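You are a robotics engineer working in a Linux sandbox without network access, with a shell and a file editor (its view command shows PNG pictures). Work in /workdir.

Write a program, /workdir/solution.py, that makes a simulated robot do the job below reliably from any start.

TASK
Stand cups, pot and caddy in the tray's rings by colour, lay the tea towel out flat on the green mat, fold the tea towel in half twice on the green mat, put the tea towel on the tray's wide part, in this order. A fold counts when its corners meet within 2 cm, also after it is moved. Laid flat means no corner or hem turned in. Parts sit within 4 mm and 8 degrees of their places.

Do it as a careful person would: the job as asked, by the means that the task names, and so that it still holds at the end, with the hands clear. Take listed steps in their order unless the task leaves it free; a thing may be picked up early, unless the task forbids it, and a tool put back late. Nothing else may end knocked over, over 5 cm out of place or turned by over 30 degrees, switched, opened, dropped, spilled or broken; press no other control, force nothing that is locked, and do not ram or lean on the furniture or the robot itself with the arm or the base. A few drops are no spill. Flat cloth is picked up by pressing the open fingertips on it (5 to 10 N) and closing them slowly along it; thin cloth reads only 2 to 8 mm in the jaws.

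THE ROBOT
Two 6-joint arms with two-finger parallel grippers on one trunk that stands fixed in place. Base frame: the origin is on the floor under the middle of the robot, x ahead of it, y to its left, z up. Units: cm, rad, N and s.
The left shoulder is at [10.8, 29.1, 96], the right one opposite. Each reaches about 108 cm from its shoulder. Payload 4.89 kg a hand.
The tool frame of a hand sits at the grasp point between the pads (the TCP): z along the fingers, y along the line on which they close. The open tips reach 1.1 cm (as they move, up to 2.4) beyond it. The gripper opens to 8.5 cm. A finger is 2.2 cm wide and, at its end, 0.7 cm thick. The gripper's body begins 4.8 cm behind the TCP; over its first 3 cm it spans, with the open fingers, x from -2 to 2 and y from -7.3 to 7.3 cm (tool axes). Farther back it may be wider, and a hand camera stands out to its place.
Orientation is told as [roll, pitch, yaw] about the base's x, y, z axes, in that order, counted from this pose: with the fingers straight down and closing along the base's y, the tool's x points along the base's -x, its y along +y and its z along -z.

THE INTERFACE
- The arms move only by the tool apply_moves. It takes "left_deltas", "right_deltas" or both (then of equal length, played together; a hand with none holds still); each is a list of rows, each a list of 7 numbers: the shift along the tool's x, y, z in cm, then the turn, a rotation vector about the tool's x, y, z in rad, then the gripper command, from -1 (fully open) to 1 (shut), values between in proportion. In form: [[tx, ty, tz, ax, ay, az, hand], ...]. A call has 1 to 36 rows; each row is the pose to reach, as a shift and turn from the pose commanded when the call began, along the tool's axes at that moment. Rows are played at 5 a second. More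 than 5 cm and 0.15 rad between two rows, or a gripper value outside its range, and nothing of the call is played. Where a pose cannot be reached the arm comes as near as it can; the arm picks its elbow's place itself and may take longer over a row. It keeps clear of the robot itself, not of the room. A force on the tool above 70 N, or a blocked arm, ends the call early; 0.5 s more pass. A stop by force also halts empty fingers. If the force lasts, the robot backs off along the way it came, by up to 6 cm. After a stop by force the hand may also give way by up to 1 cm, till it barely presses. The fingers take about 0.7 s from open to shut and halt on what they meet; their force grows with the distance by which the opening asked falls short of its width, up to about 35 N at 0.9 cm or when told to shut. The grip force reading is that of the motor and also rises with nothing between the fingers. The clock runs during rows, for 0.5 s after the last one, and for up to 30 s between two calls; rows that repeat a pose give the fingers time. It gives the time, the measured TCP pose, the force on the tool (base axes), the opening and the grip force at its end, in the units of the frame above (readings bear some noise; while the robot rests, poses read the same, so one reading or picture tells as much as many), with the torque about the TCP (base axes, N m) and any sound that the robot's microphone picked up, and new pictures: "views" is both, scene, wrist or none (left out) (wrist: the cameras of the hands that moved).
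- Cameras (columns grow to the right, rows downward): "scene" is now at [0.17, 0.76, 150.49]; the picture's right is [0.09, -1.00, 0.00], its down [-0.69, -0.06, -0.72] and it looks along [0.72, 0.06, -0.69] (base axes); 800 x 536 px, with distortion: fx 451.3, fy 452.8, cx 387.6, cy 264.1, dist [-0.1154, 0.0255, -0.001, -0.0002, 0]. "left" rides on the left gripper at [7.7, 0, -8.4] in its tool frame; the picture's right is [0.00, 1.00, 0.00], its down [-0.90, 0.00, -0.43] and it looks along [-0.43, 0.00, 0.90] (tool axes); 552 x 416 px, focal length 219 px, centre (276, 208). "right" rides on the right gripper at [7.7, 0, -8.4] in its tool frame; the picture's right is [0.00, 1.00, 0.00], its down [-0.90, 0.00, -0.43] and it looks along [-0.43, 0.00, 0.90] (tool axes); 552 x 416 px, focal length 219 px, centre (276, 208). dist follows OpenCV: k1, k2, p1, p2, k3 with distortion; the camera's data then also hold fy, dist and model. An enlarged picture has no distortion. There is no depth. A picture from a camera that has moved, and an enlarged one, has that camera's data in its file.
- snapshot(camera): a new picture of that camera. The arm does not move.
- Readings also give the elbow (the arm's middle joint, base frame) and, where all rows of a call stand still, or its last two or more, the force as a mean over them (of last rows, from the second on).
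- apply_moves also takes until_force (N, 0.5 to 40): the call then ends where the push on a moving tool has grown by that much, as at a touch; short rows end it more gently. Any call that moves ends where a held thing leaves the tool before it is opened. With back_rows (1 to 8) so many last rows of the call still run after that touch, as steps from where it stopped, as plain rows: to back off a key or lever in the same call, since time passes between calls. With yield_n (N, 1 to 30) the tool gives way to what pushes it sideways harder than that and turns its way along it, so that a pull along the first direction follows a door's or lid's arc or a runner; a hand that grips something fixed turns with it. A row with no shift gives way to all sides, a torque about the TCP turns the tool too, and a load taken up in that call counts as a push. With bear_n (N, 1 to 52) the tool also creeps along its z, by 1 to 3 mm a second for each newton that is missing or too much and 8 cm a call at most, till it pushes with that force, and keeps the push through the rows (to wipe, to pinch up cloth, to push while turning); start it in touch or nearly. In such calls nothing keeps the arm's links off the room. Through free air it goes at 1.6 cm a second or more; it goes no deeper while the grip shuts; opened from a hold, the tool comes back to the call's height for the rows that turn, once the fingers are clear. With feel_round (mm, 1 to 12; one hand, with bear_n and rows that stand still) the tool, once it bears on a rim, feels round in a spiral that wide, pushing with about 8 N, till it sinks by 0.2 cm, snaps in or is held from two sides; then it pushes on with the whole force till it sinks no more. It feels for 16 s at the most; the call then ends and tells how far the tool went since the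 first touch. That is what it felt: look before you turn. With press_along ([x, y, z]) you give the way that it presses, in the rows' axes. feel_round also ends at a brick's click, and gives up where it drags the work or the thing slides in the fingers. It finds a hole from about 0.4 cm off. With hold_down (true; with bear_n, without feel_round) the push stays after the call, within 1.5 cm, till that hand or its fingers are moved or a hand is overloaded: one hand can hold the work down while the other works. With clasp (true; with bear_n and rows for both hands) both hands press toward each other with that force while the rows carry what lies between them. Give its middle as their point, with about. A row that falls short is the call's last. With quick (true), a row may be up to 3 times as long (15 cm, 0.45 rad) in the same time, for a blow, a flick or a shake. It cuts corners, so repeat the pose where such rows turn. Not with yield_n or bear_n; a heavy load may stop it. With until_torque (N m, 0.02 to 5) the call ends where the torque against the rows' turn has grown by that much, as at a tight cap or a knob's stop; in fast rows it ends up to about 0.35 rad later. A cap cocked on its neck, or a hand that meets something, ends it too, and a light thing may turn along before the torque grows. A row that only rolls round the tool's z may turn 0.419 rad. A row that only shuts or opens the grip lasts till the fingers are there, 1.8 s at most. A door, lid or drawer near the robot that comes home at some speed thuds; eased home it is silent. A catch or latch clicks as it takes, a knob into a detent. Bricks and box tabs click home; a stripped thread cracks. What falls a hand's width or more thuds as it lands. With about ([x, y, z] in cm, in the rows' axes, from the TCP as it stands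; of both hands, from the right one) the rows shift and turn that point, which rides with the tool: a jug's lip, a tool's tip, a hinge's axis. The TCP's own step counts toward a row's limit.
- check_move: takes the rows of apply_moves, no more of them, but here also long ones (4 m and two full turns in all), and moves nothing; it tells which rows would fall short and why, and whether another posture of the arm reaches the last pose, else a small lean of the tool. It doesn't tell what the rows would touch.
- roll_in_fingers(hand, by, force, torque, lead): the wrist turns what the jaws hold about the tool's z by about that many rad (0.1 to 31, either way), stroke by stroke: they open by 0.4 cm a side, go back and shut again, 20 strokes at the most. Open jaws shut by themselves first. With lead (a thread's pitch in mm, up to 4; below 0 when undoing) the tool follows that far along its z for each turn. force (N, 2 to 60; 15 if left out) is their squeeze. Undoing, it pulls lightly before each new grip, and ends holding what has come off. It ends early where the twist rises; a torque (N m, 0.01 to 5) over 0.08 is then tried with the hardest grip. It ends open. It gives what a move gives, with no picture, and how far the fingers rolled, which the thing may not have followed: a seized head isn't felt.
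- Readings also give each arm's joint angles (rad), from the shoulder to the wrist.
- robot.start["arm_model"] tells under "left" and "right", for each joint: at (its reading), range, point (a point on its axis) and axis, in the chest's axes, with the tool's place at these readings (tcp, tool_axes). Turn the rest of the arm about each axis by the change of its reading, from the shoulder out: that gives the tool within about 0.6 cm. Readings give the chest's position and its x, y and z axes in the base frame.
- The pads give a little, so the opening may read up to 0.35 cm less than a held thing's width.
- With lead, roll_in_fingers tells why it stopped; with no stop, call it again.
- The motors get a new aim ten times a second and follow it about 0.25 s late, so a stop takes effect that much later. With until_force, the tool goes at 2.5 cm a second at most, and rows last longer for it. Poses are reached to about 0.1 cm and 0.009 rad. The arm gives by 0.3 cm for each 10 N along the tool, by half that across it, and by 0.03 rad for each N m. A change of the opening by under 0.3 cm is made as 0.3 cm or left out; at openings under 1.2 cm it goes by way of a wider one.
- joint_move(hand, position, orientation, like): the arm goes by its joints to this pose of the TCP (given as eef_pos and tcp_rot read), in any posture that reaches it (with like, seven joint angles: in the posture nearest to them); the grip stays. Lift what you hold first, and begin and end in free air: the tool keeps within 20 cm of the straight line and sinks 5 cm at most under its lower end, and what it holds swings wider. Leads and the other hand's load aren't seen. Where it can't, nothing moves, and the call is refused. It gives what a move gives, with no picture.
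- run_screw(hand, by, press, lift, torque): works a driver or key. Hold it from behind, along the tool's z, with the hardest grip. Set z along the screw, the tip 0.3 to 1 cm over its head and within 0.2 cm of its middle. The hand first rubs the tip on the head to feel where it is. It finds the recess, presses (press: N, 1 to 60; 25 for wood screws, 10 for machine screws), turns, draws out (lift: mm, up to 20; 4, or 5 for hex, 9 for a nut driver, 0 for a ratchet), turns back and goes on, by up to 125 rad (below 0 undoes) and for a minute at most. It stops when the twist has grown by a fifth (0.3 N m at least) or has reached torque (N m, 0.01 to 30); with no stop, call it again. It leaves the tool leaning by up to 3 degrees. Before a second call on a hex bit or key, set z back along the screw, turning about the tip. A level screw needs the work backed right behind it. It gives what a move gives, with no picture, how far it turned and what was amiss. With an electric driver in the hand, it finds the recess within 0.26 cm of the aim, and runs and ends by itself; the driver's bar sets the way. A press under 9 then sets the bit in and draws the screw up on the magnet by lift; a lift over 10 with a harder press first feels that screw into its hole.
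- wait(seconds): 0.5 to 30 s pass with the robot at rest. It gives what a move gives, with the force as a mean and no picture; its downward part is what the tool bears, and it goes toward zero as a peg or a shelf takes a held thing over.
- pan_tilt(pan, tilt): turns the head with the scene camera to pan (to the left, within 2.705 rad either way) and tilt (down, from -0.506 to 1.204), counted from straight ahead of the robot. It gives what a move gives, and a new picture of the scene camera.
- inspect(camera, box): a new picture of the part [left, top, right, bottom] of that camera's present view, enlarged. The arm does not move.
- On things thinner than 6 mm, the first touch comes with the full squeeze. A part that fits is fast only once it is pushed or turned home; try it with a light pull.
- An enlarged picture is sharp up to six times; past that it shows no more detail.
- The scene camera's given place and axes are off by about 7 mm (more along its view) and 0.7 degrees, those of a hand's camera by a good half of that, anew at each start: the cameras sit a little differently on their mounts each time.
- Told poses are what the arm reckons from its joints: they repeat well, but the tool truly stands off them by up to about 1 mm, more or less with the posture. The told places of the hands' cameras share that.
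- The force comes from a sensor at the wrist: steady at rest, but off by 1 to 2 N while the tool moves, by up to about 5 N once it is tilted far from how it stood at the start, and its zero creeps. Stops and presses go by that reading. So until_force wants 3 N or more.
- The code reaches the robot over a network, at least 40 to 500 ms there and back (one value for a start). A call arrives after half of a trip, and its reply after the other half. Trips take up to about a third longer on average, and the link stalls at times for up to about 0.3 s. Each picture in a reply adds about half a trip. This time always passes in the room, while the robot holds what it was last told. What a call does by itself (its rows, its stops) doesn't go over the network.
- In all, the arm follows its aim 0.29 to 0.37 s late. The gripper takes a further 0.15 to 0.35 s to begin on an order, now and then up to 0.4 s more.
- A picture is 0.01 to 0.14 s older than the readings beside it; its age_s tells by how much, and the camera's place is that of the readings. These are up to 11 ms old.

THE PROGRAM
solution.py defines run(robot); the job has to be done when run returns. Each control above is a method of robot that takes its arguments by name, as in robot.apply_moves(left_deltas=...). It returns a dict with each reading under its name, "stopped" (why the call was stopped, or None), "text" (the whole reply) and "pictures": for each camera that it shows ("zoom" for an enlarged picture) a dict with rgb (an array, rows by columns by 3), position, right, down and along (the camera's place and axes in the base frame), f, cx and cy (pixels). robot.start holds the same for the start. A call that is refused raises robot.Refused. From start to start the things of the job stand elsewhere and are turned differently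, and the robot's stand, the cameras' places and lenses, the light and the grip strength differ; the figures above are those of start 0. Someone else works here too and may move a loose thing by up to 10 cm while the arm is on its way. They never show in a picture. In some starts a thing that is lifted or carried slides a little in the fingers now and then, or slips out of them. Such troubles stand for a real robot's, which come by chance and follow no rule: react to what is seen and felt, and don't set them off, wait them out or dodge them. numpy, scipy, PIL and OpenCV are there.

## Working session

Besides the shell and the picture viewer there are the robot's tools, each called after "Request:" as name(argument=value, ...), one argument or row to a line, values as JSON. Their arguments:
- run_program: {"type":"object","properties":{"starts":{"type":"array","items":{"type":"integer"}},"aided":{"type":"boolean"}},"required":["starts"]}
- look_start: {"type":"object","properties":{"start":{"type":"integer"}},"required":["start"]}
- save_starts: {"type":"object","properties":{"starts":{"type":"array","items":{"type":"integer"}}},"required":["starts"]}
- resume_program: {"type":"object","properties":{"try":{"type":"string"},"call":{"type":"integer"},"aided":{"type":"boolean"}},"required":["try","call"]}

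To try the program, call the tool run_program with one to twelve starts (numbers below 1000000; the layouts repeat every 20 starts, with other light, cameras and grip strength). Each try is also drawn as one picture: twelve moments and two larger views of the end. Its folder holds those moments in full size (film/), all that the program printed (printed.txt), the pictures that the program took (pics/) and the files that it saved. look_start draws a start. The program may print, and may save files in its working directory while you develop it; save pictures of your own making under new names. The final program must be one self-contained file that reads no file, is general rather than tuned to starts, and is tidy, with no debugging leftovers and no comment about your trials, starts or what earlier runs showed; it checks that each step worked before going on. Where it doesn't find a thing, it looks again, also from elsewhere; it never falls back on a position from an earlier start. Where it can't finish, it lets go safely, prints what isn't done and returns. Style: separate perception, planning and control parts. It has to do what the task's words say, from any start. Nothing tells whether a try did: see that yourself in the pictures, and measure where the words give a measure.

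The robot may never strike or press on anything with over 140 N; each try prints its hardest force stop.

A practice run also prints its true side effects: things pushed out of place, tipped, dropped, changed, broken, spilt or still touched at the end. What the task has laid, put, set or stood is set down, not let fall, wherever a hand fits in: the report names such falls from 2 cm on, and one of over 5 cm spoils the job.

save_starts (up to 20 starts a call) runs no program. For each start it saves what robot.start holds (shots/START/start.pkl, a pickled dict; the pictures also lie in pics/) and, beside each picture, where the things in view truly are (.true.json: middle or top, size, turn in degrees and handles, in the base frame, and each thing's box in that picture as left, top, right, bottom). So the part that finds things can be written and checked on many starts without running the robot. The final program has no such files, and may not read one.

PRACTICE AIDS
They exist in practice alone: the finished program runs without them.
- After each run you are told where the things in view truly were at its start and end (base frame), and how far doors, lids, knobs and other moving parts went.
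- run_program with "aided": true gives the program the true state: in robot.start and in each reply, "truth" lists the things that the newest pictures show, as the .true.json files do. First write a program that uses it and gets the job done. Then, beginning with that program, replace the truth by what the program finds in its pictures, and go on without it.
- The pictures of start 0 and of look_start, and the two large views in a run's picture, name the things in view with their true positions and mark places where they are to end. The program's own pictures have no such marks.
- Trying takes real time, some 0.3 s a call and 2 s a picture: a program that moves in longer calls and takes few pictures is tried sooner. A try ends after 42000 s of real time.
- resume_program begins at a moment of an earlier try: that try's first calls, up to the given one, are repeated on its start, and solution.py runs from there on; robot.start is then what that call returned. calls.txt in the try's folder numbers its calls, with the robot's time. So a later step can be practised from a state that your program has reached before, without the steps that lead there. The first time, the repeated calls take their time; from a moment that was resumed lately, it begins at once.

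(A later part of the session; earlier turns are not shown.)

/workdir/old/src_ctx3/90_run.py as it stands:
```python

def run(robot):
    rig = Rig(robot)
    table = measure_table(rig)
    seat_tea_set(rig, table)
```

```bash
cd /workdir; cat src/76_folds.py src/90_run.py
```

```text
# ======================================================================================
# The job: folding the towel in half twice
# ======================================================================================

def fold_first(rig, table, flat):
    """Halves the towel's length: lifts it by its middle line so that the halves hang together,
    and lays them out with the crease on the left. Returns a new look at it.

    The hands lean with the cloth: round a sharp bend at the fingers, the halves would shift.
    """
    pinches = plan_crease(rig.arms, flat, table.z)
    take_cloth(rig, pinches, table.clear_z)
    hold, hang, lean = Hold(pinches), TOWEL_LENGTH / 2 - 0.7, 0.6
    hold.span -= 0.2
    travel, x, base = hang + 10.5, flat_middle(table)[0] - 1.5, rig.arms["right"].base
    in_reach = base[1] + math.sqrt(max(88.0 ** 2 - (x + hold.span / 2 - base[0]) ** 2, 0.0))
    first = np.array([x, np.clip(in_reach, table.mat.centre[1], table.left_y - 6.0) - travel])
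    carry_cloth(rig, hold.paths(hold.lifting(first, math.pi, table.z, hang + 2.8)), STEADY)
    carry_cloth(rig, hold.paths([
        (first + gone * LEFTWARD, table.z + height, math.pi, -lean * min(gone / hang, 1.0) * LEFTWARD)
        for gone, height in laying_track(hang, travel, 1.0 + lean)[1:]]), 2.5)
    release_cloth(rig, HANDS, table.clear_z)
    half = look_at_mat(rig, table)
    if not half.is_folded_to(TOWEL_WIDTH, TOWEL_LENGTH / 2, 1.2):
        raise Trouble("the towel's corners do not meet after the first fold")
    for corner in half.corners[:2]:
        scoop_cloth(rig, {"right": plan_scoop(rig.arms["right"], corner, table.z + 0.5)}, table.clear_z)
    return half


def grip_near_hems(rig, table, half):
    """Slides the half-folded towel till its near hems hang over the table's edge and takes both
    by their faces, which a pinch from above can't. Returns the grip."""
    goal = np.array([table.edge_x - OVERHANG + TOWEL_WIDTH, table.left_y - 2.0 - TOWEL_LENGTH / 4])
    around, lifting, shutting = hem_approach(table.edge_x)
    for _ in range(5):
        if half.area < 0.3 * TOWEL_AREA or abs(half.quadrangle.breadths[0] - TOWEL_LENGTH / 2) > 1.5:
            break
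        outline = half.quadrangle
        if (np.abs(outline.point(1, 0) - goal) > (0.6, 2.0)).any() or abs(outline.heading) > 0.035:
            half = hang_over_edge(rig, table, half, goal[1])
            continue
        grip = HemGrip(rig.arms, outline.corners[[3, 0], 1] + (-2.3, 2.3), table.z)
        rig.preset(HANDS, FULLY_OPEN)
        rig.move(grip.paths(around[:1]))
        rig.move(grip.paths(around[1:]), STEADY)
        rig.move(grip.paths(lifting), 0.7)
        work_jaws(rig, grip, shutting)
        if all(holds_cloth(rig, hand) for hand in HANDS):
            return grip
        release_cloth(rig, HANDS, table.clear_z)
        half = look_at_mat(rig, table)
    raise Trouble("the half-folded towel's hems could not be gripped")


def sight_far_hem(rig, table, hand, expected_x):
    """Where the far hem lies ahead of a hand that has the near one in the air."""
    patch = Rectangle(np.array([expected_x - 1.0, rig.tip(hand)[1] - SIDE[hand]]), AHEAD, 12.0, 4.0)
    view = rig.look(hand, at_height(patch.corners(2.0), table.z))
    xs = TowelView(view, patch, table.z + 0.1, is_green).outline[:, 0]
    if len(xs) == 0 or abs(xs.max() - expected_x) > 3.0:
        return expected_x
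    return np.median(xs[xs > xs.max() - 0.8])


def fold_second(rig, table, half):
    """Halves the towel's width: carries the near hems over to the far ones. Returns a new look.

    Drawn taut toward the robot, the cloth's length up to the far hem tells how much of it the
    jaws hold. The open end's layers may lie a little apart; then their middle counts.
    """
    layers_apart = np.array([0.0, max(half.quadrangle.depths[0] - half.quadrangle.depths[1], 0.0)])
    grip = grip_near_hems(rig, table, half)
    taut_x, usual_length = table.edge_x - 7.2, TOWEL_WIDTH - 3.8
    carry_cloth(rig, grip.paths([(taut_x, 3.0, 0.75, 0.0)]), GENTLE)
    grip.ys = grip.ys.mean() + (pull_taut(rig, TOWEL_LENGTH / 2, 0.15) - 0.5) * np.array([0.5, -0.5])
    crease_x, radius = taut_x + usual_length - TOWEL_WIDTH / 2, usual_length + 0.9 - TOWEL_WIDTH / 2
    carry_cloth(rig, grip.paths([(crease_x - 0.58 * radius, 0.58 * radius, 1.0, 0.0),
                                 (crease_x, 0.95 * radius, 1.55, 0.0)]), 1.5)
    far_x = np.array([sight_far_hem(rig, table, hand, taut_x + usual_length)
                      for hand in HANDS]) - layers_apart / 2
    last_x = 2 * far_x - taut_x - TOWEL_WIDTH + 0.1
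    pitch = grip.steepest_pitch(last_x, 1.9, 2.15)
    carry_cloth(rig, grip.paths([(last_x - 0.4 * radius, 0.6 * radius, min(pitch, 1.9), 0.0),
                                 (last_x, 1.9, pitch, 0.0)]), 1.2)
    opening, wiping = hem_release(last_x, pitch, far_x)
    work_jaws(rig, grip, opening)
    rig.move(grip.paths(wiping), 0.35)
    rig.rise(HANDS, table.clear_z)
    packet = look_at_mat(rig, table)
    if not packet.is_folded_to(TOWEL_LENGTH / 2, TOWEL_WIDTH / 2, 1.2):
        raise Trouble("the towel's corners do not meet after the second fold")
    return packet


# ======================================================================================
# The job: putting the folded towel on the tray
# ======================================================================================

def sight_tray(rig, table, tea_set):
    """Looks with the head whether the tray still stands where it did, and notes it if not."""
    view = rig.look("scene", at_height(tea_set.tray.footprint.corners(8.0), table.z))
    if refine_tray([view], tea_set.tray, tea_set.things)[1] < 0.35:
        tea_set.tray = find_tray([view], *table.tray_side, table.z) or tea_set.tray


def line_up(rig, table, tray, packet):
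    """Slides the folded towel before the wide part, closed end first; returns where that end is."""
    way = way_into(tray)
    goal = tray.wide_part.centre - (Tray.HALF + 2.6 + TOWEL_LENGTH / 4) * way
    stroke = plan_line_up(rig.arms["left"], packet, goal, way, table.z + 0.3)
    slide_cloth(rig, {"left": stroke}, WIDE_OPENING, table.clear_z, 1.3)
    rig.go("left", rig.arms["left"].viewpoint(at_height(goal, table.z), 30.0))
    front = stripes_front(rig.look("left"), goal, way, table.z + 0.3)
    if front is None:
        raise Trouble("the folded towel did not slide along")
    return goal + (front - goal @ way) * way


def tow_into_tray(rig, table, tea_set, closed_end):
    """Tows the folded towel over the rim. Opening, the inner finger draws the pinch's pleat out."""
    way = way_into(tea_set.tray)
    pinch = plan_straddle(rig.arms["left"], closed_end, way, table.z + 0.3)
    take_cloth(rig, {"left": pinch}, table.clear_z, way)
    carry_cloth(rig, {"left": [pinch.at(*station)
                               for station in towing_track(tea_set.tray, pinch.spot)]}, 2.0)
    rig.sweep_jaws(["left"], WIDE_OPENING, SPREAD_PRESS, -way)
    rig.rise(["left"], table.clear_z)


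def look_at_wide_part(rig, tray):
    place = tray.wide_part
    rig.go("left", rig.arms["left"].viewpoint(at_height(place.centre, tray.floor_z), 32.0))
    return TowelView(rig.look("left", at_height(place.corners(2.0), tray.floor_z)), place,
                     tray.floor_z + 0.2, is_wood)


def put_on_tray(rig, table, tea_set, packet):
    rig.park(HANDS)
    sight_tray(rig, table, tea_set)
    tow_into_tray(rig, table, tea_set, line_up(rig, table, tea_set.tray, packet.quadrangle))
    if not look_at_wide_part(rig, tea_set.tray).is_folded_to(TOWEL_LENGTH / 2, TOWEL_WIDTH / 2, 1.6):
        raise Trouble("the towel does not lie folded on the tray")


def fold_onto_tray(rig, table, tea_set):
    """Spreads, folds and moves the towel; begins anew if a fold or the move goes wrong."""
    for _ in range(8):
        flat = lay_flat(rig, table, tea_set)
        try:
            packet = fold_second(rig, table, fold_first(rig, table, flat))
            put_on_tray(rig, table, tea_set, packet)
            return
        except Trouble as trouble:
            print(f"Beginning anew with the towel: {trouble}.")
            free_hands(rig, table)
    raise Trouble("the towel could not be folded and put on the tray")


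# ======================================================================================
# The job as a whole
# ======================================================================================

def withdraw(rig):
    """Opens the jaws where they are and takes the hands up and away."""
    for hand in HANDS:
        try:
            if rig.asked[hand] < rig.opening(hand) - 0.07:
                rig.grip([hand], min(rig.opening(hand) + 2.0, FULLY_OPEN))
            rig.rise([hand], PARKED[hand].position[2] - 10.0)
            rig.park([hand])
        except Trouble as trouble:
            print(f"The {hand} hand could not be taken away: {trouble}.")


def run(robot):
    rig = Rig(robot)
    to_do = ["stand cups, pot and caddy in their rings",
             "spread the towel, fold it twice and put it on the tray",
             "make sure that cups, pot and caddy still stand in their rings"]
    try:
        table = measure_table(rig)
        tea_set = seat_tea_set(rig, table)
        del to_do[0]
        fold_onto_tray(rig, table, tea_set)
        del to_do[0]
        seat_tea_set(rig, table, tea_set)
        print("Done.")
    except Trouble as trouble:
        print(f"Stopped: {trouble}. Not done: {'; '.join(to_do)}.")
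    withdraw(rig)
```

```bash
cd /workdir; cat src/44_pinches.py src/45_strokes.py src/46_tracks.py
```

```text
# ======================================================================================
# Planning: where to pinch the towel
# ======================================================================================

SIDE = {"left": 1, "right": -1}
TRAIL = {hand: unit([0.35, side]) for hand, side in SIDE.items()}  # from a hand to the tail it lays
PINCH_OPENING, WIDE_OPENING = 3.5, 8.0
LEANS = sorted(np.arange(-0.7, 0.71, 0.05), key=abs)


@dataclass
class Pinch:
    """Open fingertips set down at a spot; the ridge that they raise has the hand's yaw."""
    arm: Arm
    spot: np.ndarray
    ridge: np.ndarray
    opening: float
    pose: Pose

    def at(self, xy, z, turned=0.0, lean=(0.0, 0.0)):
        """The pose that has the shut fingertips at another place."""
        return self.arm.placing(SHUT_TIP, at_height(xy, z), self.pose.yaw + turned, np.array(lean))


def fingertips_on(spot, z, yaw, lean, opening):
    """The pose with both open fingertips at height z. For that it leans about its closing line."""
    tips = at_height(spot, z + FINGER_HALF_WIDTH * abs(math.sin(lean)))
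    return Pose.placing(tip_reach(opening) * UP, tips, yaw, lean * heading(yaw))


def can_set_down(arm, pose):
    return arm.reaches(pose) and arm.reaches(pose.shifted(4.0 * UP))


def plan_pinch(arm, spot, ridge, z, opening, later_ridge=None):
    """The handiest way to set both fingertips down astride a ridge, or None; and its cost.

    With a later ridge, the hand may face either way, and has room to be turned to that.
    """
    half_turns = (0,) if later_ridge is None else (0, -1, 1, -2, 2)
    turned = 0.0 if later_ridge is None else turn_between(ridge, later_ridge)
    best = (None, math.inf)
    for half_turn, lean in itertools.product(half_turns, LEANS):
        yaw = angle_of(ridge) + half_turn * math.pi
        cost = 2 * lean ** 2 + 0.3 * (half_turn % 2) + 0.03 * abs(yaw)
        if cost < best[1] and abs(yaw + turned) < arm.roll_limit - 0.7:
            pose = fingertips_on(spot, z, yaw, lean, opening)
            if can_set_down(arm, pose):
                best = (Pinch(arm, spot, ridge, opening, pose), cost)
    return best


def spot_near(towel, tip, ridge, opening, spare):
    """The place next to a tip at which both fingertips come down well within the cloth."""
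    spots = tip.place + square_of_shifts(7.0, 0.2)[:, :2]
    spots = np.vstack([spots[towel.top.lookup(towel.depth, spots) > 0], tip.place])
    pads = np.array([a * FINGER_HALF_WIDTH * ridge + b * opening / 2 * left_of(ridge)
                     for a in (-1, 1) for b in (-1, 1)])
    depths = towel.top.lookup(towel.depth, spots[:, None] + pads).min(axis=1)
    return spots[np.argmin(np.linalg.norm(spots - tip.place, axis=1)
                           + 4.0 * spare * np.maximum(spare - depths, 0))]


class Misses:
    """Where the towel was tried in vain; there the next pinch goes further in, and wider."""

    def __init__(self):
        self.places = []

    def count(self, place):
        return sum(distance(place, other) < 6.0 for other in self.places)


def plan_tip_pinch(arm, towel, tip, ridge, z, misses, later_ridge):
    """A pinch at a tip, and its cost. If the arm can't reach it otherwise, it is set askew."""
    count = min(misses.count(tip.place), 3)
    opening = PINCH_OPENING + 0.7 * count
    for skew in (0.0, 0.3, -0.3, 0.6, -0.6):
        skewed = heading(angle_of(ridge) + skew)
        spot = spot_near(towel, tip, skewed, opening, 0.75 + 0.4 * count)
        pinch, cost = plan_pinch(arm, spot, skewed, z, opening, later_ridge)
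        if pinch:
            return pinch, cost + abs(skew)
    return None, math.inf


def plan_spread(arms, towel, z, misses, shunned_way):
    """Pinches at the two tips that are likeliest to be the ends of a long hem, or None; and the
    way in which to lay the towel out, which is such that the hem leads and doesn't fold back."""
    best = (0.0, None, None)
    for pair in itertools.permutations(towel.tips(), 2):
        span, line = distance(pair[0].place, pair[1].place), unit(pair[0].place - pair[1].place)
        may_be_hem = span < TOWEL_LENGTH + 2
        if span < TOWEL_WIDTH + 1 or line[1] < 0.3 or (towel.is_open and not may_be_hem):
            continue
        corners = [tip for hand, tip in zip(HANDS, pair) if -SIDE[hand] * tip.along @ line > 0.92]
        as_hem = (may_be_hem * (1 + 2 * sum(tip.likeness for tip in corners))
                  * towel.striped_share(pair[0].place, pair[1].place) ** 2)
        merit = (math.prod((0.4 + tip.likeness) * 0.6 ** misses.count(tip.place) for tip in pair)
                 * (0.5 + as_hem) * min(span / TOWEL_LENGTH, 1.05) ** 4)
        pinches = {}
        for hand, tip in zip(HANDS, pair):
            pinches[hand], cost = plan_tip_pinch(arms[hand], towel, tip, -SIDE[hand] * line, z,
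                                                 misses, -SIDE[hand] * LEFTWARD)
            merit *= math.exp(-0.5 * cost)
        body_is_near = sum(tip.likeness * tip.across @ left_of(line) for tip in corners) > 0.5
        way = AHEAD if body_is_near else -AHEAD
        merit *= 0.3 if way @ shunned_way > 0.5 else 1.0
        if merit > best[0]:
            best = (merit, pinches, way)
    return best[1:]


def plan_lift(arms, towel, z, misses):
    """A hand and its pinch at the tip that is likeliest to be a corner, or None."""
    best = (0.0, None)
    for tip, hand in itertools.product(towel.tips(), HANDS):
        pinch, cost = plan_tip_pinch(arms[hand], towel, tip, unit(tip.along + tip.across), z,
                                     misses, TRAIL[hand])
        merit = ((0.3 + tip.likeness) * distance(tip.place, towel.outline.mean(axis=0))
                 * 0.5 ** misses.count(tip.place) * math.exp(-cost))
        if merit > best[0]:
            best = (merit, (hand, pinch))
    return best[1]


def plan_fetch(arms, hand, spots, obstacles, misses):
    """A pinch on a heap that is known by its stripes: at its outer end, else where there is room."""
    heap = Rectangle.around(spots)
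    end, outward = stripes_end(spots, SIDE[hand] * np.sign(heap.along[1]) * heap.along)
    places = [end - inset * outward for inset in (2.6, 4.0)]
    places += sorted(spots[::max(len(spots) // 40, 1)], key=lambda spot: distance(spot, end))
    for spot in places[min(misses.count(end), 1):]:
        opening = PINCH_OPENING + 1.2 * min(misses.count(spot), 3)
        z = obstacles.tray.ground_at(spot)
        pinch, _ = plan_pinch(arms[hand], spot, -outward, z, opening, TRAIL[hand])
        if pinch and misses.count(spot) < 4 and obstacles.leave_room_for(pinch):
            return pinch
    return None


def plan_crease(arms, outline, z):
    """Pinches near both ends of the line that halves the towel's length; the left hand is nearer."""
    way = unit(outline.point(1, 0) - outline.point(-1, 0))
    pinches = {hand: plan_pinch(arms[hand], outline.point(-side, 0) + 1.8 * side * way, way, z,
                                PINCH_OPENING)[0] for hand, side in SIDE.items()}
    if not all(pinches.values()):
        raise Trouble("the towel's middle line is out of reach")
    return pinches


def plan_straddle(arm, edge, way, z):
    """A pinch with one finger just beyond the folded towel's closed end and one on the towel.

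    Shut toward the latter, it gathers all the layers. Its spot is where the jaws then are.
    """
    spot = edge + (0.8 - WIDE_OPENING) * way
    pinch, _ = plan_pinch(arm, spot + WIDE_OPENING / 2 * way, -left_of(way), z, WIDE_OPENING)
    if pinch is None:
        raise Trouble("the folded towel is out of reach")
    pinch.spot = spot
    return pinch


# ======================================================================================
# Planning: strokes of open fingertips that slide and smooth the towel
# ======================================================================================

OVERHANG = 5.7


def plan_stroke(arm, stations, offset, yaw, z, opening):
    """Poses of a hand that rides on cloth, at an offset and a yaw in the cloth's own axes.

    Stations tell where these axes are to be in turn: as x, y and angle.
    """
    for lean in LEANS:
        poses = [fingertips_on(station[:2] + rotated(offset, station[2]), z, yaw + station[2], lean,
                               opening) for station in np.array(stations)]
        if all(can_set_down(arm, pose) for pose in poses):
            return poses
    raise Trouble("a place on the towel is out of reach")


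def plan_shift(arm, spot, shift, z):
    return plan_stroke(arm, [(0.0, 0.0, 0.0), (*shift, 0.0)], spot, 0.0, z, PINCH_OPENING)


def plan_slide(arms, towel, way, goal_x, z):
    """Strokes that slide the towel by its leading corners: to goal_x, but at least so far that
    a trailing hem that is turned under rolls out."""
    inside = towel.top.grid[towel.depth > 2.7]
    spots = {hand: inside[np.argmax(inside @ (way + SIDE[hand] * LEFTWARD))] for hand in HANDS}
    if spots["left"][1] - spots["right"][1] < 20:
        raise Trouble("the towel offers no two corners to slide it by")
    wanted = np.array([(goal_x - spot[0]) * way[0] - 2.7 for spot in spots.values()])
    shifts = np.clip(wanted.mean(), 6.5, 13.0) + np.clip(wanted - wanted.mean(), -2.0, 2.0)
    return {hand: plan_shift(arms[hand], spots[hand], shift * way, z)
            for hand, shift in zip(HANDS, shifts)}


def plan_squaring(arms, outline, z):
    """Strokes that draw the ends of a skewed towel's shorter diagonal apart."""
    ends = outline.diagonals[0]
    way = unit(ends[0] - ends[1])
    return {hand: plan_shift(arms[hand], end - SIDE[hand] * 5.0 * way,
                             SIDE[hand] * (outline.skew / 4 + 0.3) * way, z)
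            for hand, end in zip(HANDS, ends)}


def plan_quarter_turn(arms, outline, goal, z):
    """Strokes that turn the spread towel counterclockwise and bring its middle to a goal."""
    stations = np.linspace((*outline.point(0, 0), outline.bearing), (*goal, math.pi), 9)
    return {hand: plan_stroke(arms[hand], stations, 12.0 * side * AHEAD, -math.pi, z, PINCH_OPENING)
            for hand, side in SIDE.items()}


def plan_overhang(arms, outline, edge_x, middle_y, z):
    """Strokes that square the towel to the table's edge and slide its near hem straight over it.

    They go by the far hem, since the near one may be out of sight.
    """
    start = np.array([*outline.point(1, 0), outline.heading])
    end = np.array([edge_x - OVERHANG + TOWEL_WIDTH, middle_y, 0.0])
    run_in = np.clip(start[0] - end[0], 0.0, OVERHANG + 0.3)
    stations = [*np.linspace(start, end + (run_in, 0.0, 0.0), 3), end]
    back, aside = TOWEL_WIDTH - OVERHANG - 0.8 - WIDE_OPENING / 2, outline.breadths[0] / 2 - 1.8
    return {hand: plan_stroke(arms[hand], stations, (-back, side * aside), -side * math.pi / 2, z,
                              WIDE_OPENING) for hand, side in SIDE.items()}


def plan_line_up(arm, packet, goal, way, z):
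    """A stroke that turns the folded towel's left end the given way and slides it to a goal.

    It is never farther along that way than the goal once it has left its place.
    """
    middle, angle = packet.point(0, 0), angle_of(way)
    stations = [*np.linspace((*middle, packet.bearing), (*middle, angle), 7),
                (*(middle - max((middle - goal) @ way, 0.0) * way), angle), (*goal, angle)]
    return plan_stroke(arm, stations, (0.0, 0.0), -math.pi / 2, z, WIDE_OPENING)


def plan_scoop(arm, corner, z):
    """Poses that take a fingertip out over a corner and down on it. A flap that stands up there
    or lies on top is lifted over its fold and laid down."""
    flap = max(corner.lack, 1.2)
    insets, heights = np.array([(2 * flap + 0.6, 0.0), (2 * flap - 0.4, 0.2),
                                (flap - 0.3, 0.7 * flap), (0.0, 0.5 * flap), (0.0, -0.1)]).T
    stations = at_height(corner.place + (insets[:, None] - PINCH_OPENING / 2) * corner.inward, 0.0)
    yaw = wrap(2 * angle_of(left_of(corner.inward))) / 2
    poses = plan_stroke(arm, stations, (0.0, 0.0), yaw, z, PINCH_OPENING)
    return [pose.shifted(height * UP) for pose, height in zip(poses, heights)]


# ======================================================================================
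# Planning: the paths that lay, fold and drag the towel
# ======================================================================================

@dataclass
class Hold:
    """Two pinches that are carried as one. A bearing is that from the right one to the left."""
    pinches: dict

    def __post_init__(self):
        left, right = (self.pinches[hand].spot for hand in HANDS)
        self.middle, self.bearing = (left + right) / 2, angle_of(left - right)
        self.span = distance(left, right)

    def paths(self, stations):
        """Each hand's poses at stations of middle, z, bearing and, if given, lean."""
        return {hand: [pinch.at(middle + SIDE[hand] * self.span / 2 * heading(bearing), z,
                                wrap(bearing - self.bearing), *lean)
                       for middle, z, bearing, *lean in stations]
                for hand, pinch in self.pinches.items()}

    def lifting(self, middle, bearing, table_z, height):
        """Stations that lift the cloth clear and then bring it over another place."""
        return [(self.middle + gone * (middle - self.middle), table_z + risen * height,
                 self.bearing + gone * wrap(bearing - self.bearing))
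                for gone, risen in ((0.0, 0.3), (0.1, 0.8), (0.5, 1.0), (1.0, 1.0))]


def laying_track(hang, travel, last_height, glide=9.0):
    """(Distance gone, height) of a hand that lays hanging cloth out behind itself.

    The tail starts well clear and glides onto the table at a shallow angle, so that it isn't
    turned under. At the end the cloth is dragged a little, which smooths it.
    """
    return [(0.0, hang + 2.8), (glide, hang - 0.3 * glide + 1.1),
            (min(0.85 * hang + 0.67 * glide, travel - 4.0), 0.2 * hang + 1.0),
            (travel - 2.0, last_height + 1.0), (travel, last_height)]


class HemGrip:
    """Both hands side by side with their pads along a hem that runs across the robot.

    A station is x and height over the table of the lower fingertips, the fingers' pitch down from
    level, and the opening; x may be a pair, for the left and the right hand. The hands point a
    little to the side on which the hem lies, which spares the wrists.
    """

    def __init__(self, arms, ys, table_z):
        self.arms, self.ys, self.table_z = arms, np.array(ys), table_z
        between_arms = np.mean([arm.base for arm in arms.values()], axis=0)
        self.swing = math.atan2(self.ys.mean() - between_arms[1], 50.0)

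    def pose(self, hand, x, height, pitch, opening):
        index, yaw = HANDS.index(hand), self.swing - SIDE[hand] * math.pi / 2
        level = Pose(np.zeros(3), yaw, math.pi / 2 * heading(self.swing))
        axes = turn((0.0, pitch, 0.0)) @ level.axes
        tip = np.array([np.broadcast_to(x, 2)[index], self.ys[index], self.table_z + height])
        return Pose.from_axes(tip - axes @ (0.0, -SIDE[hand] * opening / 2, tip_reach(opening)),
                              axes, yaw)

    def paths(self, stations):
        return {hand: [self.pose(hand, *station) for station in stations] for hand in HANDS}

    def steepest_pitch(self, x, height, most):
        """How far, up to most, the hands can be pitched with their shut fingertips at a place."""
        return next((pitch for pitch in np.arange(most, math.pi / 2, -0.03) if all(
            self.arms[hand].reaches(self.pose(hand, x, height, pitch, 0.0), 0.8) for hand in HANDS)),
            math.pi / 2)


def hem_approach(edge_x):
    """Stations that bring the open jaws round the table's edge, the lower fingers passing beneath
    a hem that hangs there; that then lift the hem on those fingers; and that shut on it."""
    around = [(-8.0, 13.0, 1.3), (-8.0, 5.0, 1.3), (-6.0, -2.0, 0.8), (-1.8, -7.3, 0.25)]
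    lifting = [(2.1, -7.4, 0.25), (2.1, -6.2, 0.25), (-0.4, -3.3, 0.25), (-2.0, -1.5, 0.25)]
    shutting = [(edge_x - 2.0 - 1.2 * share, 2.0 * share - 1.5, 0.25 + 0.1 * share,
                 FULLY_OPEN * (1 - share)) for share in (*np.linspace(0.1, 1.0, 10), 1.0, 1.0, 1.0)]
    return (*([(edge_x + x, *rest, FULLY_OPEN) for x, *rest in part] for part in (around, lifting)),
            shutting)


def hem_release(x, pitch, far_x):
    """Stations that open the jaws while the hands come upright; and that then wipe the held flap
    down with the near fingers, up to far_x."""
    shares_and_openings = [(0.0, 1.3)] * 3 + [(0.1, 1.8), (0.25, 2.4), (0.45, 3.0), (0.65, 3.6),
                                              (0.85, 4.2), (1.0, 4.5), (1.0, 4.5)]
    opening = [(x, 2.0, pitch + share * (math.pi / 2 - pitch), width)
               for share, width in shares_and_openings]
    return opening, [(far_x - back, height, math.pi / 2, 4.5)
                     for back, height in ((1.8, 1.5), (0.5, 1.0), (0.5, 0.4))]


def way_into(tray):
    """The direction in which to enter the wide part, over one of its short sides."""
    along = tray.wide_part.along
    return along * np.sign(along @ (AHEAD + LEFTWARD))


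def towing_track(tray, start):
    """(Place, z) of a hand that tows the folded towel straight and low over the tray's rim, to
    where its leading end belongs. Hanging freely, the layers would shift against each other."""
    way, middle = way_into(tray), tray.wide_part.centre
    rim = middle - Tray.HALF * way
    return [(place, tray.table_z + height) for place, height in (
        (start + 0.2 * (rim - start), 3.0), (start + 0.6 * (rim - start), 6.0), (rim + 3.0 * way, 6.3),
        (middle + TOWEL_LENGTH / 4 * way, Tray.FLOOR + 0.9))]
```

```bash
cd /workdir; cat src/60_rig.py src/62_cloth.py src/74_towel.py
```

```text
# ======================================================================================
# Control: arms, grippers and cameras
# ======================================================================================

BRISK, STEADY, GENTLE = 4.8, 3.0, 1.0
PARKED = {"left": Pose([48.0, 62.0, 104.0]), "right": Pose([50.0, -50.0, 104.0])}


class Rig:
    """The robot, commanded in poses of the base frame. Paces are in cm a row."""

    def __init__(self, robot):
        self.robot, self.reply = robot, robot.start
        self.arms = {hand: Arm(robot.start, hand) for hand in HANDS}
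        self.asked = {hand: min(FULLY_OPEN, self.opening(hand)) for hand in HANDS}
        self.lenses = dict(robot.start["pictures"])
        self.mounts = {camera: np.zeros(6) for camera in self.lenses}
        self.whites = {camera: white_of(picture["rgb"]) for camera, picture in self.lenses.items()}

    def call(self, control, **arguments):
        try:
            return getattr(self.robot, control)(**arguments)
        except self.robot.Refused as refusal:
            raise Trouble(f"{control} was refused ({refusal})") from None

    def pose(self, hand):
        axes = Rotation.from_euler("xyz", self.reply[hand + "_tcp_rot"]).as_matrix() @ TOOL_DOWN
        return Pose.from_axes(self.reply[hand + "_eef_pos"], axes,
                              self.arms[hand].rough_yaw(self.reply[hand + "_joint angles"]))

    def opening(self, hand):
        return self.reply[hand + "_width"]

    def tip(self, hand):
        return self.pose(hand).place_of(tip_reach(self.opening(hand)) * UP)

    @staticmethod
    def row(base, pose, opening):
        return [*map(float, (pose.position - base.position) @ base.axes),
                *map(float, Rotation.from_matrix(base.axes.T @ pose.axes).as_rotvec()),
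                float(1 - 2 * opening / FULLY_OPEN)]

    def play(self, rows, openings=None, **options):
        """Plays rows of poses, in as many calls as it takes; tells whether they all ran.

        A call also ends where an arm lags a little or cloth drops off the fingers. The rows are
        then taken up from there.
        """
        first, total = 0, min(map(len, rows.values()), default=0)
        while first < total:
            bases = {hand: self.pose(hand) for hand in rows}
            carrying = any(self.opening(hand) > max(self.asked[hand] + 0.15, 3.0) for hand in rows)
            indices = list(itertools.takewhile(
                lambda index: all(bases[hand].turn_to(rows[hand][index]) < 2.4 for hand in rows),
                range(first, min(first + 36, total))))
            self.reply = self.call("apply_moves", **options, **{hand + "_deltas": [
                self.row(bases[hand], rows[hand][index], openings[index] if openings else self.asked[hand])
                for index in indices] for hand in rows})
            stopped = self.reply["stopped"]
            if stopped and (carrying or "left the tool" not in stopped):
                return False
            gaps = [max(self.pose(hand).gap_to(rows[hand][index]) for hand in rows) for index in indices]
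            if not stopped and min(gaps) > 1.6:
                raise Trouble("an arm fell short of a pose")
            ran_out = not stopped and gaps[-1] < max(min(gaps) + 0.1, 1.0)
            first = indices[-1] + 1 if ran_out else max(indices[np.argmin(gaps)], first + 1)
        return True

    def move(self, paths, pace=BRISK):
        """Moves one hand or both together along lists of poses."""
        paths = {hand: [self.pose(hand), *map(self.arms[hand].eased, path)]
                 for hand, path in paths.items()}
        if paths and not self.play(path_rows(paths, pace)):
            raise Trouble(self.reply["stopped"])

    def go(self, hand, *poses, pace=BRISK):
        self.move({hand: poses}, pace)

    def go_until_touch(self, hand, *poses, pace, force=4.0):
        """Moves along poses; tells whether the hand met something on the way."""
        return not self.play(path_rows({hand: [self.pose(hand), *poses]}, pace), until_force=force)

    def feel_for_hole(self, hand):
        """Presses what the hand holds down and feels round until it sinks."""
        pose = self.pose(hand)
        self.play({hand: [pose] * 2}, bear_n=8.0, feel_round=5.0,
                  press_along=[*map(float, -UP @ pose.axes)])

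    def preset(self, hands, opening):
        """Asks for an opening that the jaws take during the next move."""
        self.asked.update({hand: opening for hand in hands})

    def grip(self, hands, opening):
        """Sets the opening of the hands' jaws and waits for them."""
        self.preset(hands, opening)
        self.play({hand: [self.pose(hand)] for hand in hands})

    def sweep_jaws(self, hands, opening, press, lead):
        """Takes the jaws to an opening slowly and with their tips pressing down.

        With a lead other than zero, only the finger on that side moves over the ground.
        """
        for _ in range(3):
            count = round(max(abs(self.opening(hand) - opening) for hand in hands) / 0.45) + 1
            deltas = {}
            for hand in hands:
                base, first = self.pose(hand), min(self.opening(hand), FULLY_OPEN)
                steps = [first] * (5 if opening else 2) + [*np.linspace(first, opening, count), opening]
                deltas[hand + "_deltas"] = [
                    self.row(base, base.shifted(at_height(lead, 0.0) * (max(step, 0.9) - first) / 2),
                             step * (step > 1.25)) for step in steps]
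            self.reply = self.call("apply_moves", **deltas, bear_n=press)
            if not self.reply["stopped"]:
                break
        self.preset(hands, opening)

    def rise(self, hands, z, pace=STEADY):
        """Lifts the hands that are lower than z straight up to that height."""
        poses = {hand: self.pose(hand) for hand in hands}
        self.move({hand: [pose.raised_to(z)] for hand, pose in poses.items()
                   if pose.position[2] < z - 1}, pace)

    def park(self, hands):
        self.move({hand: [PARKED[hand]] for hand in hands if self.pose(hand).gap_to(PARKED[hand]) > 2})

    def turn_head(self, pan, tilt):
        self.reply = self.call("pan_tilt", pan=pan, tilt=tilt)
        self.lenses["scene"] = self.reply["pictures"]["scene"]

    def picture(self, camera, framing=None):
        """A new picture; enlarged round the points of framing, if they are given."""
        if framing is None:
            return self.call("snapshot", camera=camera)["pictures"][camera]
        lens = self.lenses[camera]
        if camera in HANDS:
            pose = self.pose(camera)
            axes = zip(("right", "down", "along"), CAMERA_AXES @ pose.axes.T)
            lens = dict(lens, position=pose.place_of(CAMERA_PLACE), **dict(axes))
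        pixels = View(lens, self.mounts[camera]).project(framing)[0]
        size = np.array(lens["rgb"].shape[1::-1])
        half = size / 2 * np.clip((np.ptp(pixels, axis=0) / size).max(), 0.17, 0.98)
        middle = np.clip((pixels.min(axis=0) + pixels.max(axis=0)) / 2, half, size - half)
        box = [int(round(value)) for value in (*(middle - half), *(middle + half))]
        return self.call("inspect", camera=camera, box=box)["pictures"]["zoom"]

    def view(self, camera, picture):
        return View(picture, self.mounts[camera], self.whites[camera],
                    self.opening(camera) if camera in HANDS else None)

    def look(self, camera, framing=None):
        return self.view(camera, self.picture(camera, framing))


# ======================================================================================
# Control: pinching, stretching, sliding and letting go of cloth
# ======================================================================================

PINCH_PRESS, SLIDE_PRESS, SPREAD_PRESS = 8.0, 5.0, 4.0


def set_fingertips_down(rig, poses, clear_z):
    """Brings the hands by way of a clear height to just above the poses; an idle one makes room."""
    rig.rise(HANDS, clear_z, BRISK)
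    rig.park([hand for hand in HANDS if hand not in poses])
    rig.move({hand: [pose.raised_to(clear_z), pose.shifted(3.5 * UP)]
              for hand, pose in poses.items()})
    rig.move({hand: [pose.shifted(0.4 * UP)] for hand, pose in poses.items()}, GENTLE)


def holds_cloth(rig, hand):
    return rig.asked[hand] == 0.0 and 0.06 < rig.opening(hand) < 2.2


def check_hold(rig, hands):
    if not all(holds_cloth(rig, hand) for hand in hands):
        raise Trouble("the towel is not between the fingers")


def take_cloth(rig, pinches, clear_z, lead=(0.0, 0.0)):
    """Presses the open fingertips on the cloth, shuts them and checks that they hold it."""
    for hand, pinch in pinches.items():
        rig.preset([hand], pinch.opening)
    set_fingertips_down(rig, {hand: pinch.pose for hand, pinch in pinches.items()}, clear_z)
    rig.sweep_jaws(pinches, 0.0, PINCH_PRESS, lead)
    check_hold(rig, pinches)


def carry_cloth(rig, paths, pace):
    rig.move(paths, pace)
    check_hold(rig, paths)


def pull_taut(rig, longest, pace):
    """Moves the hands apart along y until the cloth between them is taut; returns its span."""
    def span():
        return rig.tip("left")[1] - rig.tip("right")[1]

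    shift = at_height(LEFTWARD * max(longest - span(), 0.0) / 2, 0.0)
    paths = {hand: [rig.pose(hand), rig.pose(hand).shifted(SIDE[hand] * shift)] for hand in HANDS}
    rig.play(path_rows(paths, pace), until_force=3.0)
    check_hold(rig, HANDS)
    return span()


def release_cloth(rig, hands, clear_z):
    """Opens the jaws if they are shut and draws the fingers back along themselves, then up."""
    rig.grip([hand for hand in hands if rig.asked[hand] < 2.8], 2.8)
    rig.move({hand: [pose.shifted(-5.0 * pose.axes[:, 2])]
              for hand in hands for pose in [rig.pose(hand)]}, 2.0)
    rig.rise(hands, clear_z, BRISK)


def slide_cloth(rig, strokes, opening, clear_z, pace=GENTLE):
    """Presses the open fingertips on the cloth and slides it along strokes."""
    rig.preset(strokes, opening)
    set_fingertips_down(rig, {hand: poses[0] for hand, poses in strokes.items()}, clear_z)
    rows = path_rows(strokes, pace)
    for first in range(0, min(map(len, rows.values())), 32):
        above = {hand: (rig.pose(hand).position - rows[hand][first].position) * UP for hand in rows}
        rig.play({hand: [rig.pose(hand)] * 4 + [pose.shifted(above[hand]) for pose in poses[first:][:32]]
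                  for hand, poses in rows.items()}, bear_n=SLIDE_PRESS)
    rig.rise(strokes, clear_z)


def scoop_cloth(rig, strokes, clear_z):
    """Takes the open fingertips along strokes without pressing."""
    rig.preset(strokes, PINCH_OPENING)
    set_fingertips_down(rig, {hand: poses[0] for hand, poses in strokes.items()}, clear_z)
    rig.move(strokes, 0.4)
    rig.rise(strokes, clear_z)


def work_jaws(rig, grip, stations):
    """Plays one row for each station of a hem grip, with the opening that it tells."""
    rig.preset(HANDS, stations[-1][-1])
    rig.play(grip.paths(stations), [opening for *_, opening in stations])


# ======================================================================================
# The job: bringing the towel onto the mat and spreading it
# ======================================================================================

def flat_middle(table):
    """Where the spread towel's middle is meant to be: on the mat's near part, in easy reach."""
    return np.array([table.near_x + 4.0 + TOWEL_WIDTH / 2, table.mat.centre[1]])


def look_at_mat(rig, table):
    """The towel as the right hand's camera sees it from above the mat."""
    middle = flat_middle(table) + 1.5 * AHEAD
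    rig.move({"left": [Pose([table.near_x + 5.0, table.left_y + 22.0, table.z + 24.0], -0.6)],
              "right": [rig.arms["right"].viewpoint(at_height(middle, table.z), 52.0)]})
    frame = Rectangle(middle + 2.0 * AHEAD, LEFTWARD, table.mat.length + 4, 48.0)
    view = rig.look("right", at_height(frame.corners(), table.z))
    return TowelView(view, table.mat, table.z, is_green)


def draw_out(rig, table, hand, pinch):
    """Lifts the pinched towel till it hangs freely and draws it out across the mat."""
    other = HANDS[1 - HANDS.index(hand)]
    hang = math.hypot(TOWEL_LENGTH, TOWEL_WIDTH) - 3.0
    travel = hang + (7.0 if hand == "left" else 0.0)  # the table is free only on the tray's side
    last = np.array([table.near_x + 7.0, table.mat.centre[1] - SIDE[hand] * 20.5])
    turned = turn_between(pinch.ridge, TRAIL[hand])
    rig.rise([other], table.z + 20, BRISK)
    rig.park([other])
    carry_cloth(rig, {hand: [
        pinch.at(pinch.spot, table.z + 12), pinch.at(pinch.spot, table.z + hang + 1, turned / 2),
        *(pinch.at(last + (travel - gone) * TRAIL[hand], table.z + height, turned)
          for gone, height in laying_track(hang - 1.0, travel, 1.6))]}, 4.0)
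    release_cloth(rig, [hand], table.clear_z)


def fetch_towel(rig, table, tea_set, misses):
    """Brings the towel onto the mat from wherever the head sees its stripes."""
    rig.park(HANDS)
    view = rig.look("scene")
    seen = {"left": stripe_spots(view, *table.tray_side, table.z + 2.0),
            "right": stripe_spots(view, *table.other_side, table.z + 2.0)}
    hand = "right" if len(seen["right"]) > 2 * len(seen["left"]) + 10 else "left"
    middle = seen[hand].mean(axis=0) if len(seen[hand]) > 3 else np.mean(table.tray_side, axis=0)
    for standoff in (46.0, 30.0):
        rig.go(hand, rig.arms[hand].viewpoint(at_height(middle, table.z), standoff, 0.0, -0.2))
        spots = stripe_spots(rig.look(hand), middle - 30, middle + 30, table.z + 1.0, 0.25)
        if len(spots) < 40:
            raise Trouble("the towel was not found")
        middle = spots[SIDE[hand] * (spots[:, 1] - np.median(spots[:, 1])) >= 0].mean(axis=0)
    pinch = plan_fetch(rig.arms, hand, spots, tea_set.obstacles_for(None), misses)
    if pinch is None:
        raise Trouble("the fingers cannot get at the towel")
    misses.places.append(pinch.spot)
    take_cloth(rig, {hand: pinch}, table.clear_z)
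    draw_out(rig, table, hand, pinch)


def spread_out(rig, table, pinches, way):
    """Lifts the towel with both hands, pulls it taut and lays it out.

    Returns the way it went, or None if it turned out to be held by its diagonal. Then it is laid
    toward the robot, with its tips drawn in so that they stay on the mat.
    """
    take_cloth(rig, pinches, table.clear_z)
    hold, hang, travel, middle = Hold(pinches), TOWEL_WIDTH - 3.4, 38.0, flat_middle(table)
    hold.span -= 1.5
    carry_cloth(rig, hold.paths(hold.lifting(middle, math.pi / 2, table.z, hang + 2.8)), 4.0)
    hold.span = pull_taut(rig, math.hypot(TOWEL_LENGTH, TOWEL_WIDTH), 0.3) - 0.5
    by_diagonal = hold.span > TOWEL_LENGTH
    way = -AHEAD if by_diagonal else way
    stations = [(middle + (gone - travel + 16.0) * way, table.z + height, math.pi / 2)
                for gone, height in laying_track(hang, travel, 2.0, 16.0)]
    carry_cloth(rig, hold.paths(stations[:1]), STEADY)
    carry_cloth(rig, hold.paths(stations[1:]), STEADY)
    if by_diagonal:
        hold.span = TOWEL_LENGTH - 1.0
        carry_cloth(rig, hold.paths(stations[-1:]), GENTLE)
    release_cloth(rig, HANDS, table.clear_z)
    return None if by_diagonal else way


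def open_further(rig, table, towel, misses, ways):
    """Takes the towel on the mat by two tips if two are far enough apart, else by one.

    Returns the way in which both hands laid it out by a hem, if they did. `ways` lists that for
    the lifts so far; what has been tried several times over makes way for something else.
    """
    repeated = [way for way in ways[-2:] if way is not None]
    pinches, way = plan_spread(rig.arms, towel, table.z, misses, sum(repeated, np.zeros(2)) / 3)
    if pinches and (towel.is_open or len(ways) % 6):
        misses.places += [pinch.spot for pinch in pinches.values()]
        return spread_out(rig, table, pinches, way)
    lift = plan_lift(rig.arms, towel, table.z, misses)
    if lift is None:
        raise Trouble("no tip of the towel is within reach")
    hand, pinch = lift
    misses.places.append(pinch.spot)
    take_cloth(rig, {hand: pinch}, table.clear_z)
    draw_out(rig, table, hand, pinch)
    return None


def free_hands(rig, table):
    """After a mishap: lets go of the towel, laying it down first if a hand has it in the air."""
    aloft = [hand for hand in HANDS if holds_cloth(rig, hand) and rig.tip(hand)[2] > table.z + 4][:1]
    release_cloth(rig, [hand for hand in HANDS if hand not in aloft and (
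        holds_cloth(rig, hand) or rig.tip(hand)[2] < table.z + 6)], table.clear_z)
    for hand in aloft:
        over_table = np.maximum(rig.tip(hand)[:2], (table.near_x + 8.0, -math.inf))
        pinch = Pinch(rig.arms[hand], over_table, TRAIL[hand], 0.0, rig.pose(hand))
        try:
            draw_out(rig, table, hand, pinch)
        except Trouble:
            release_cloth(rig, [hand], table.clear_z)
```

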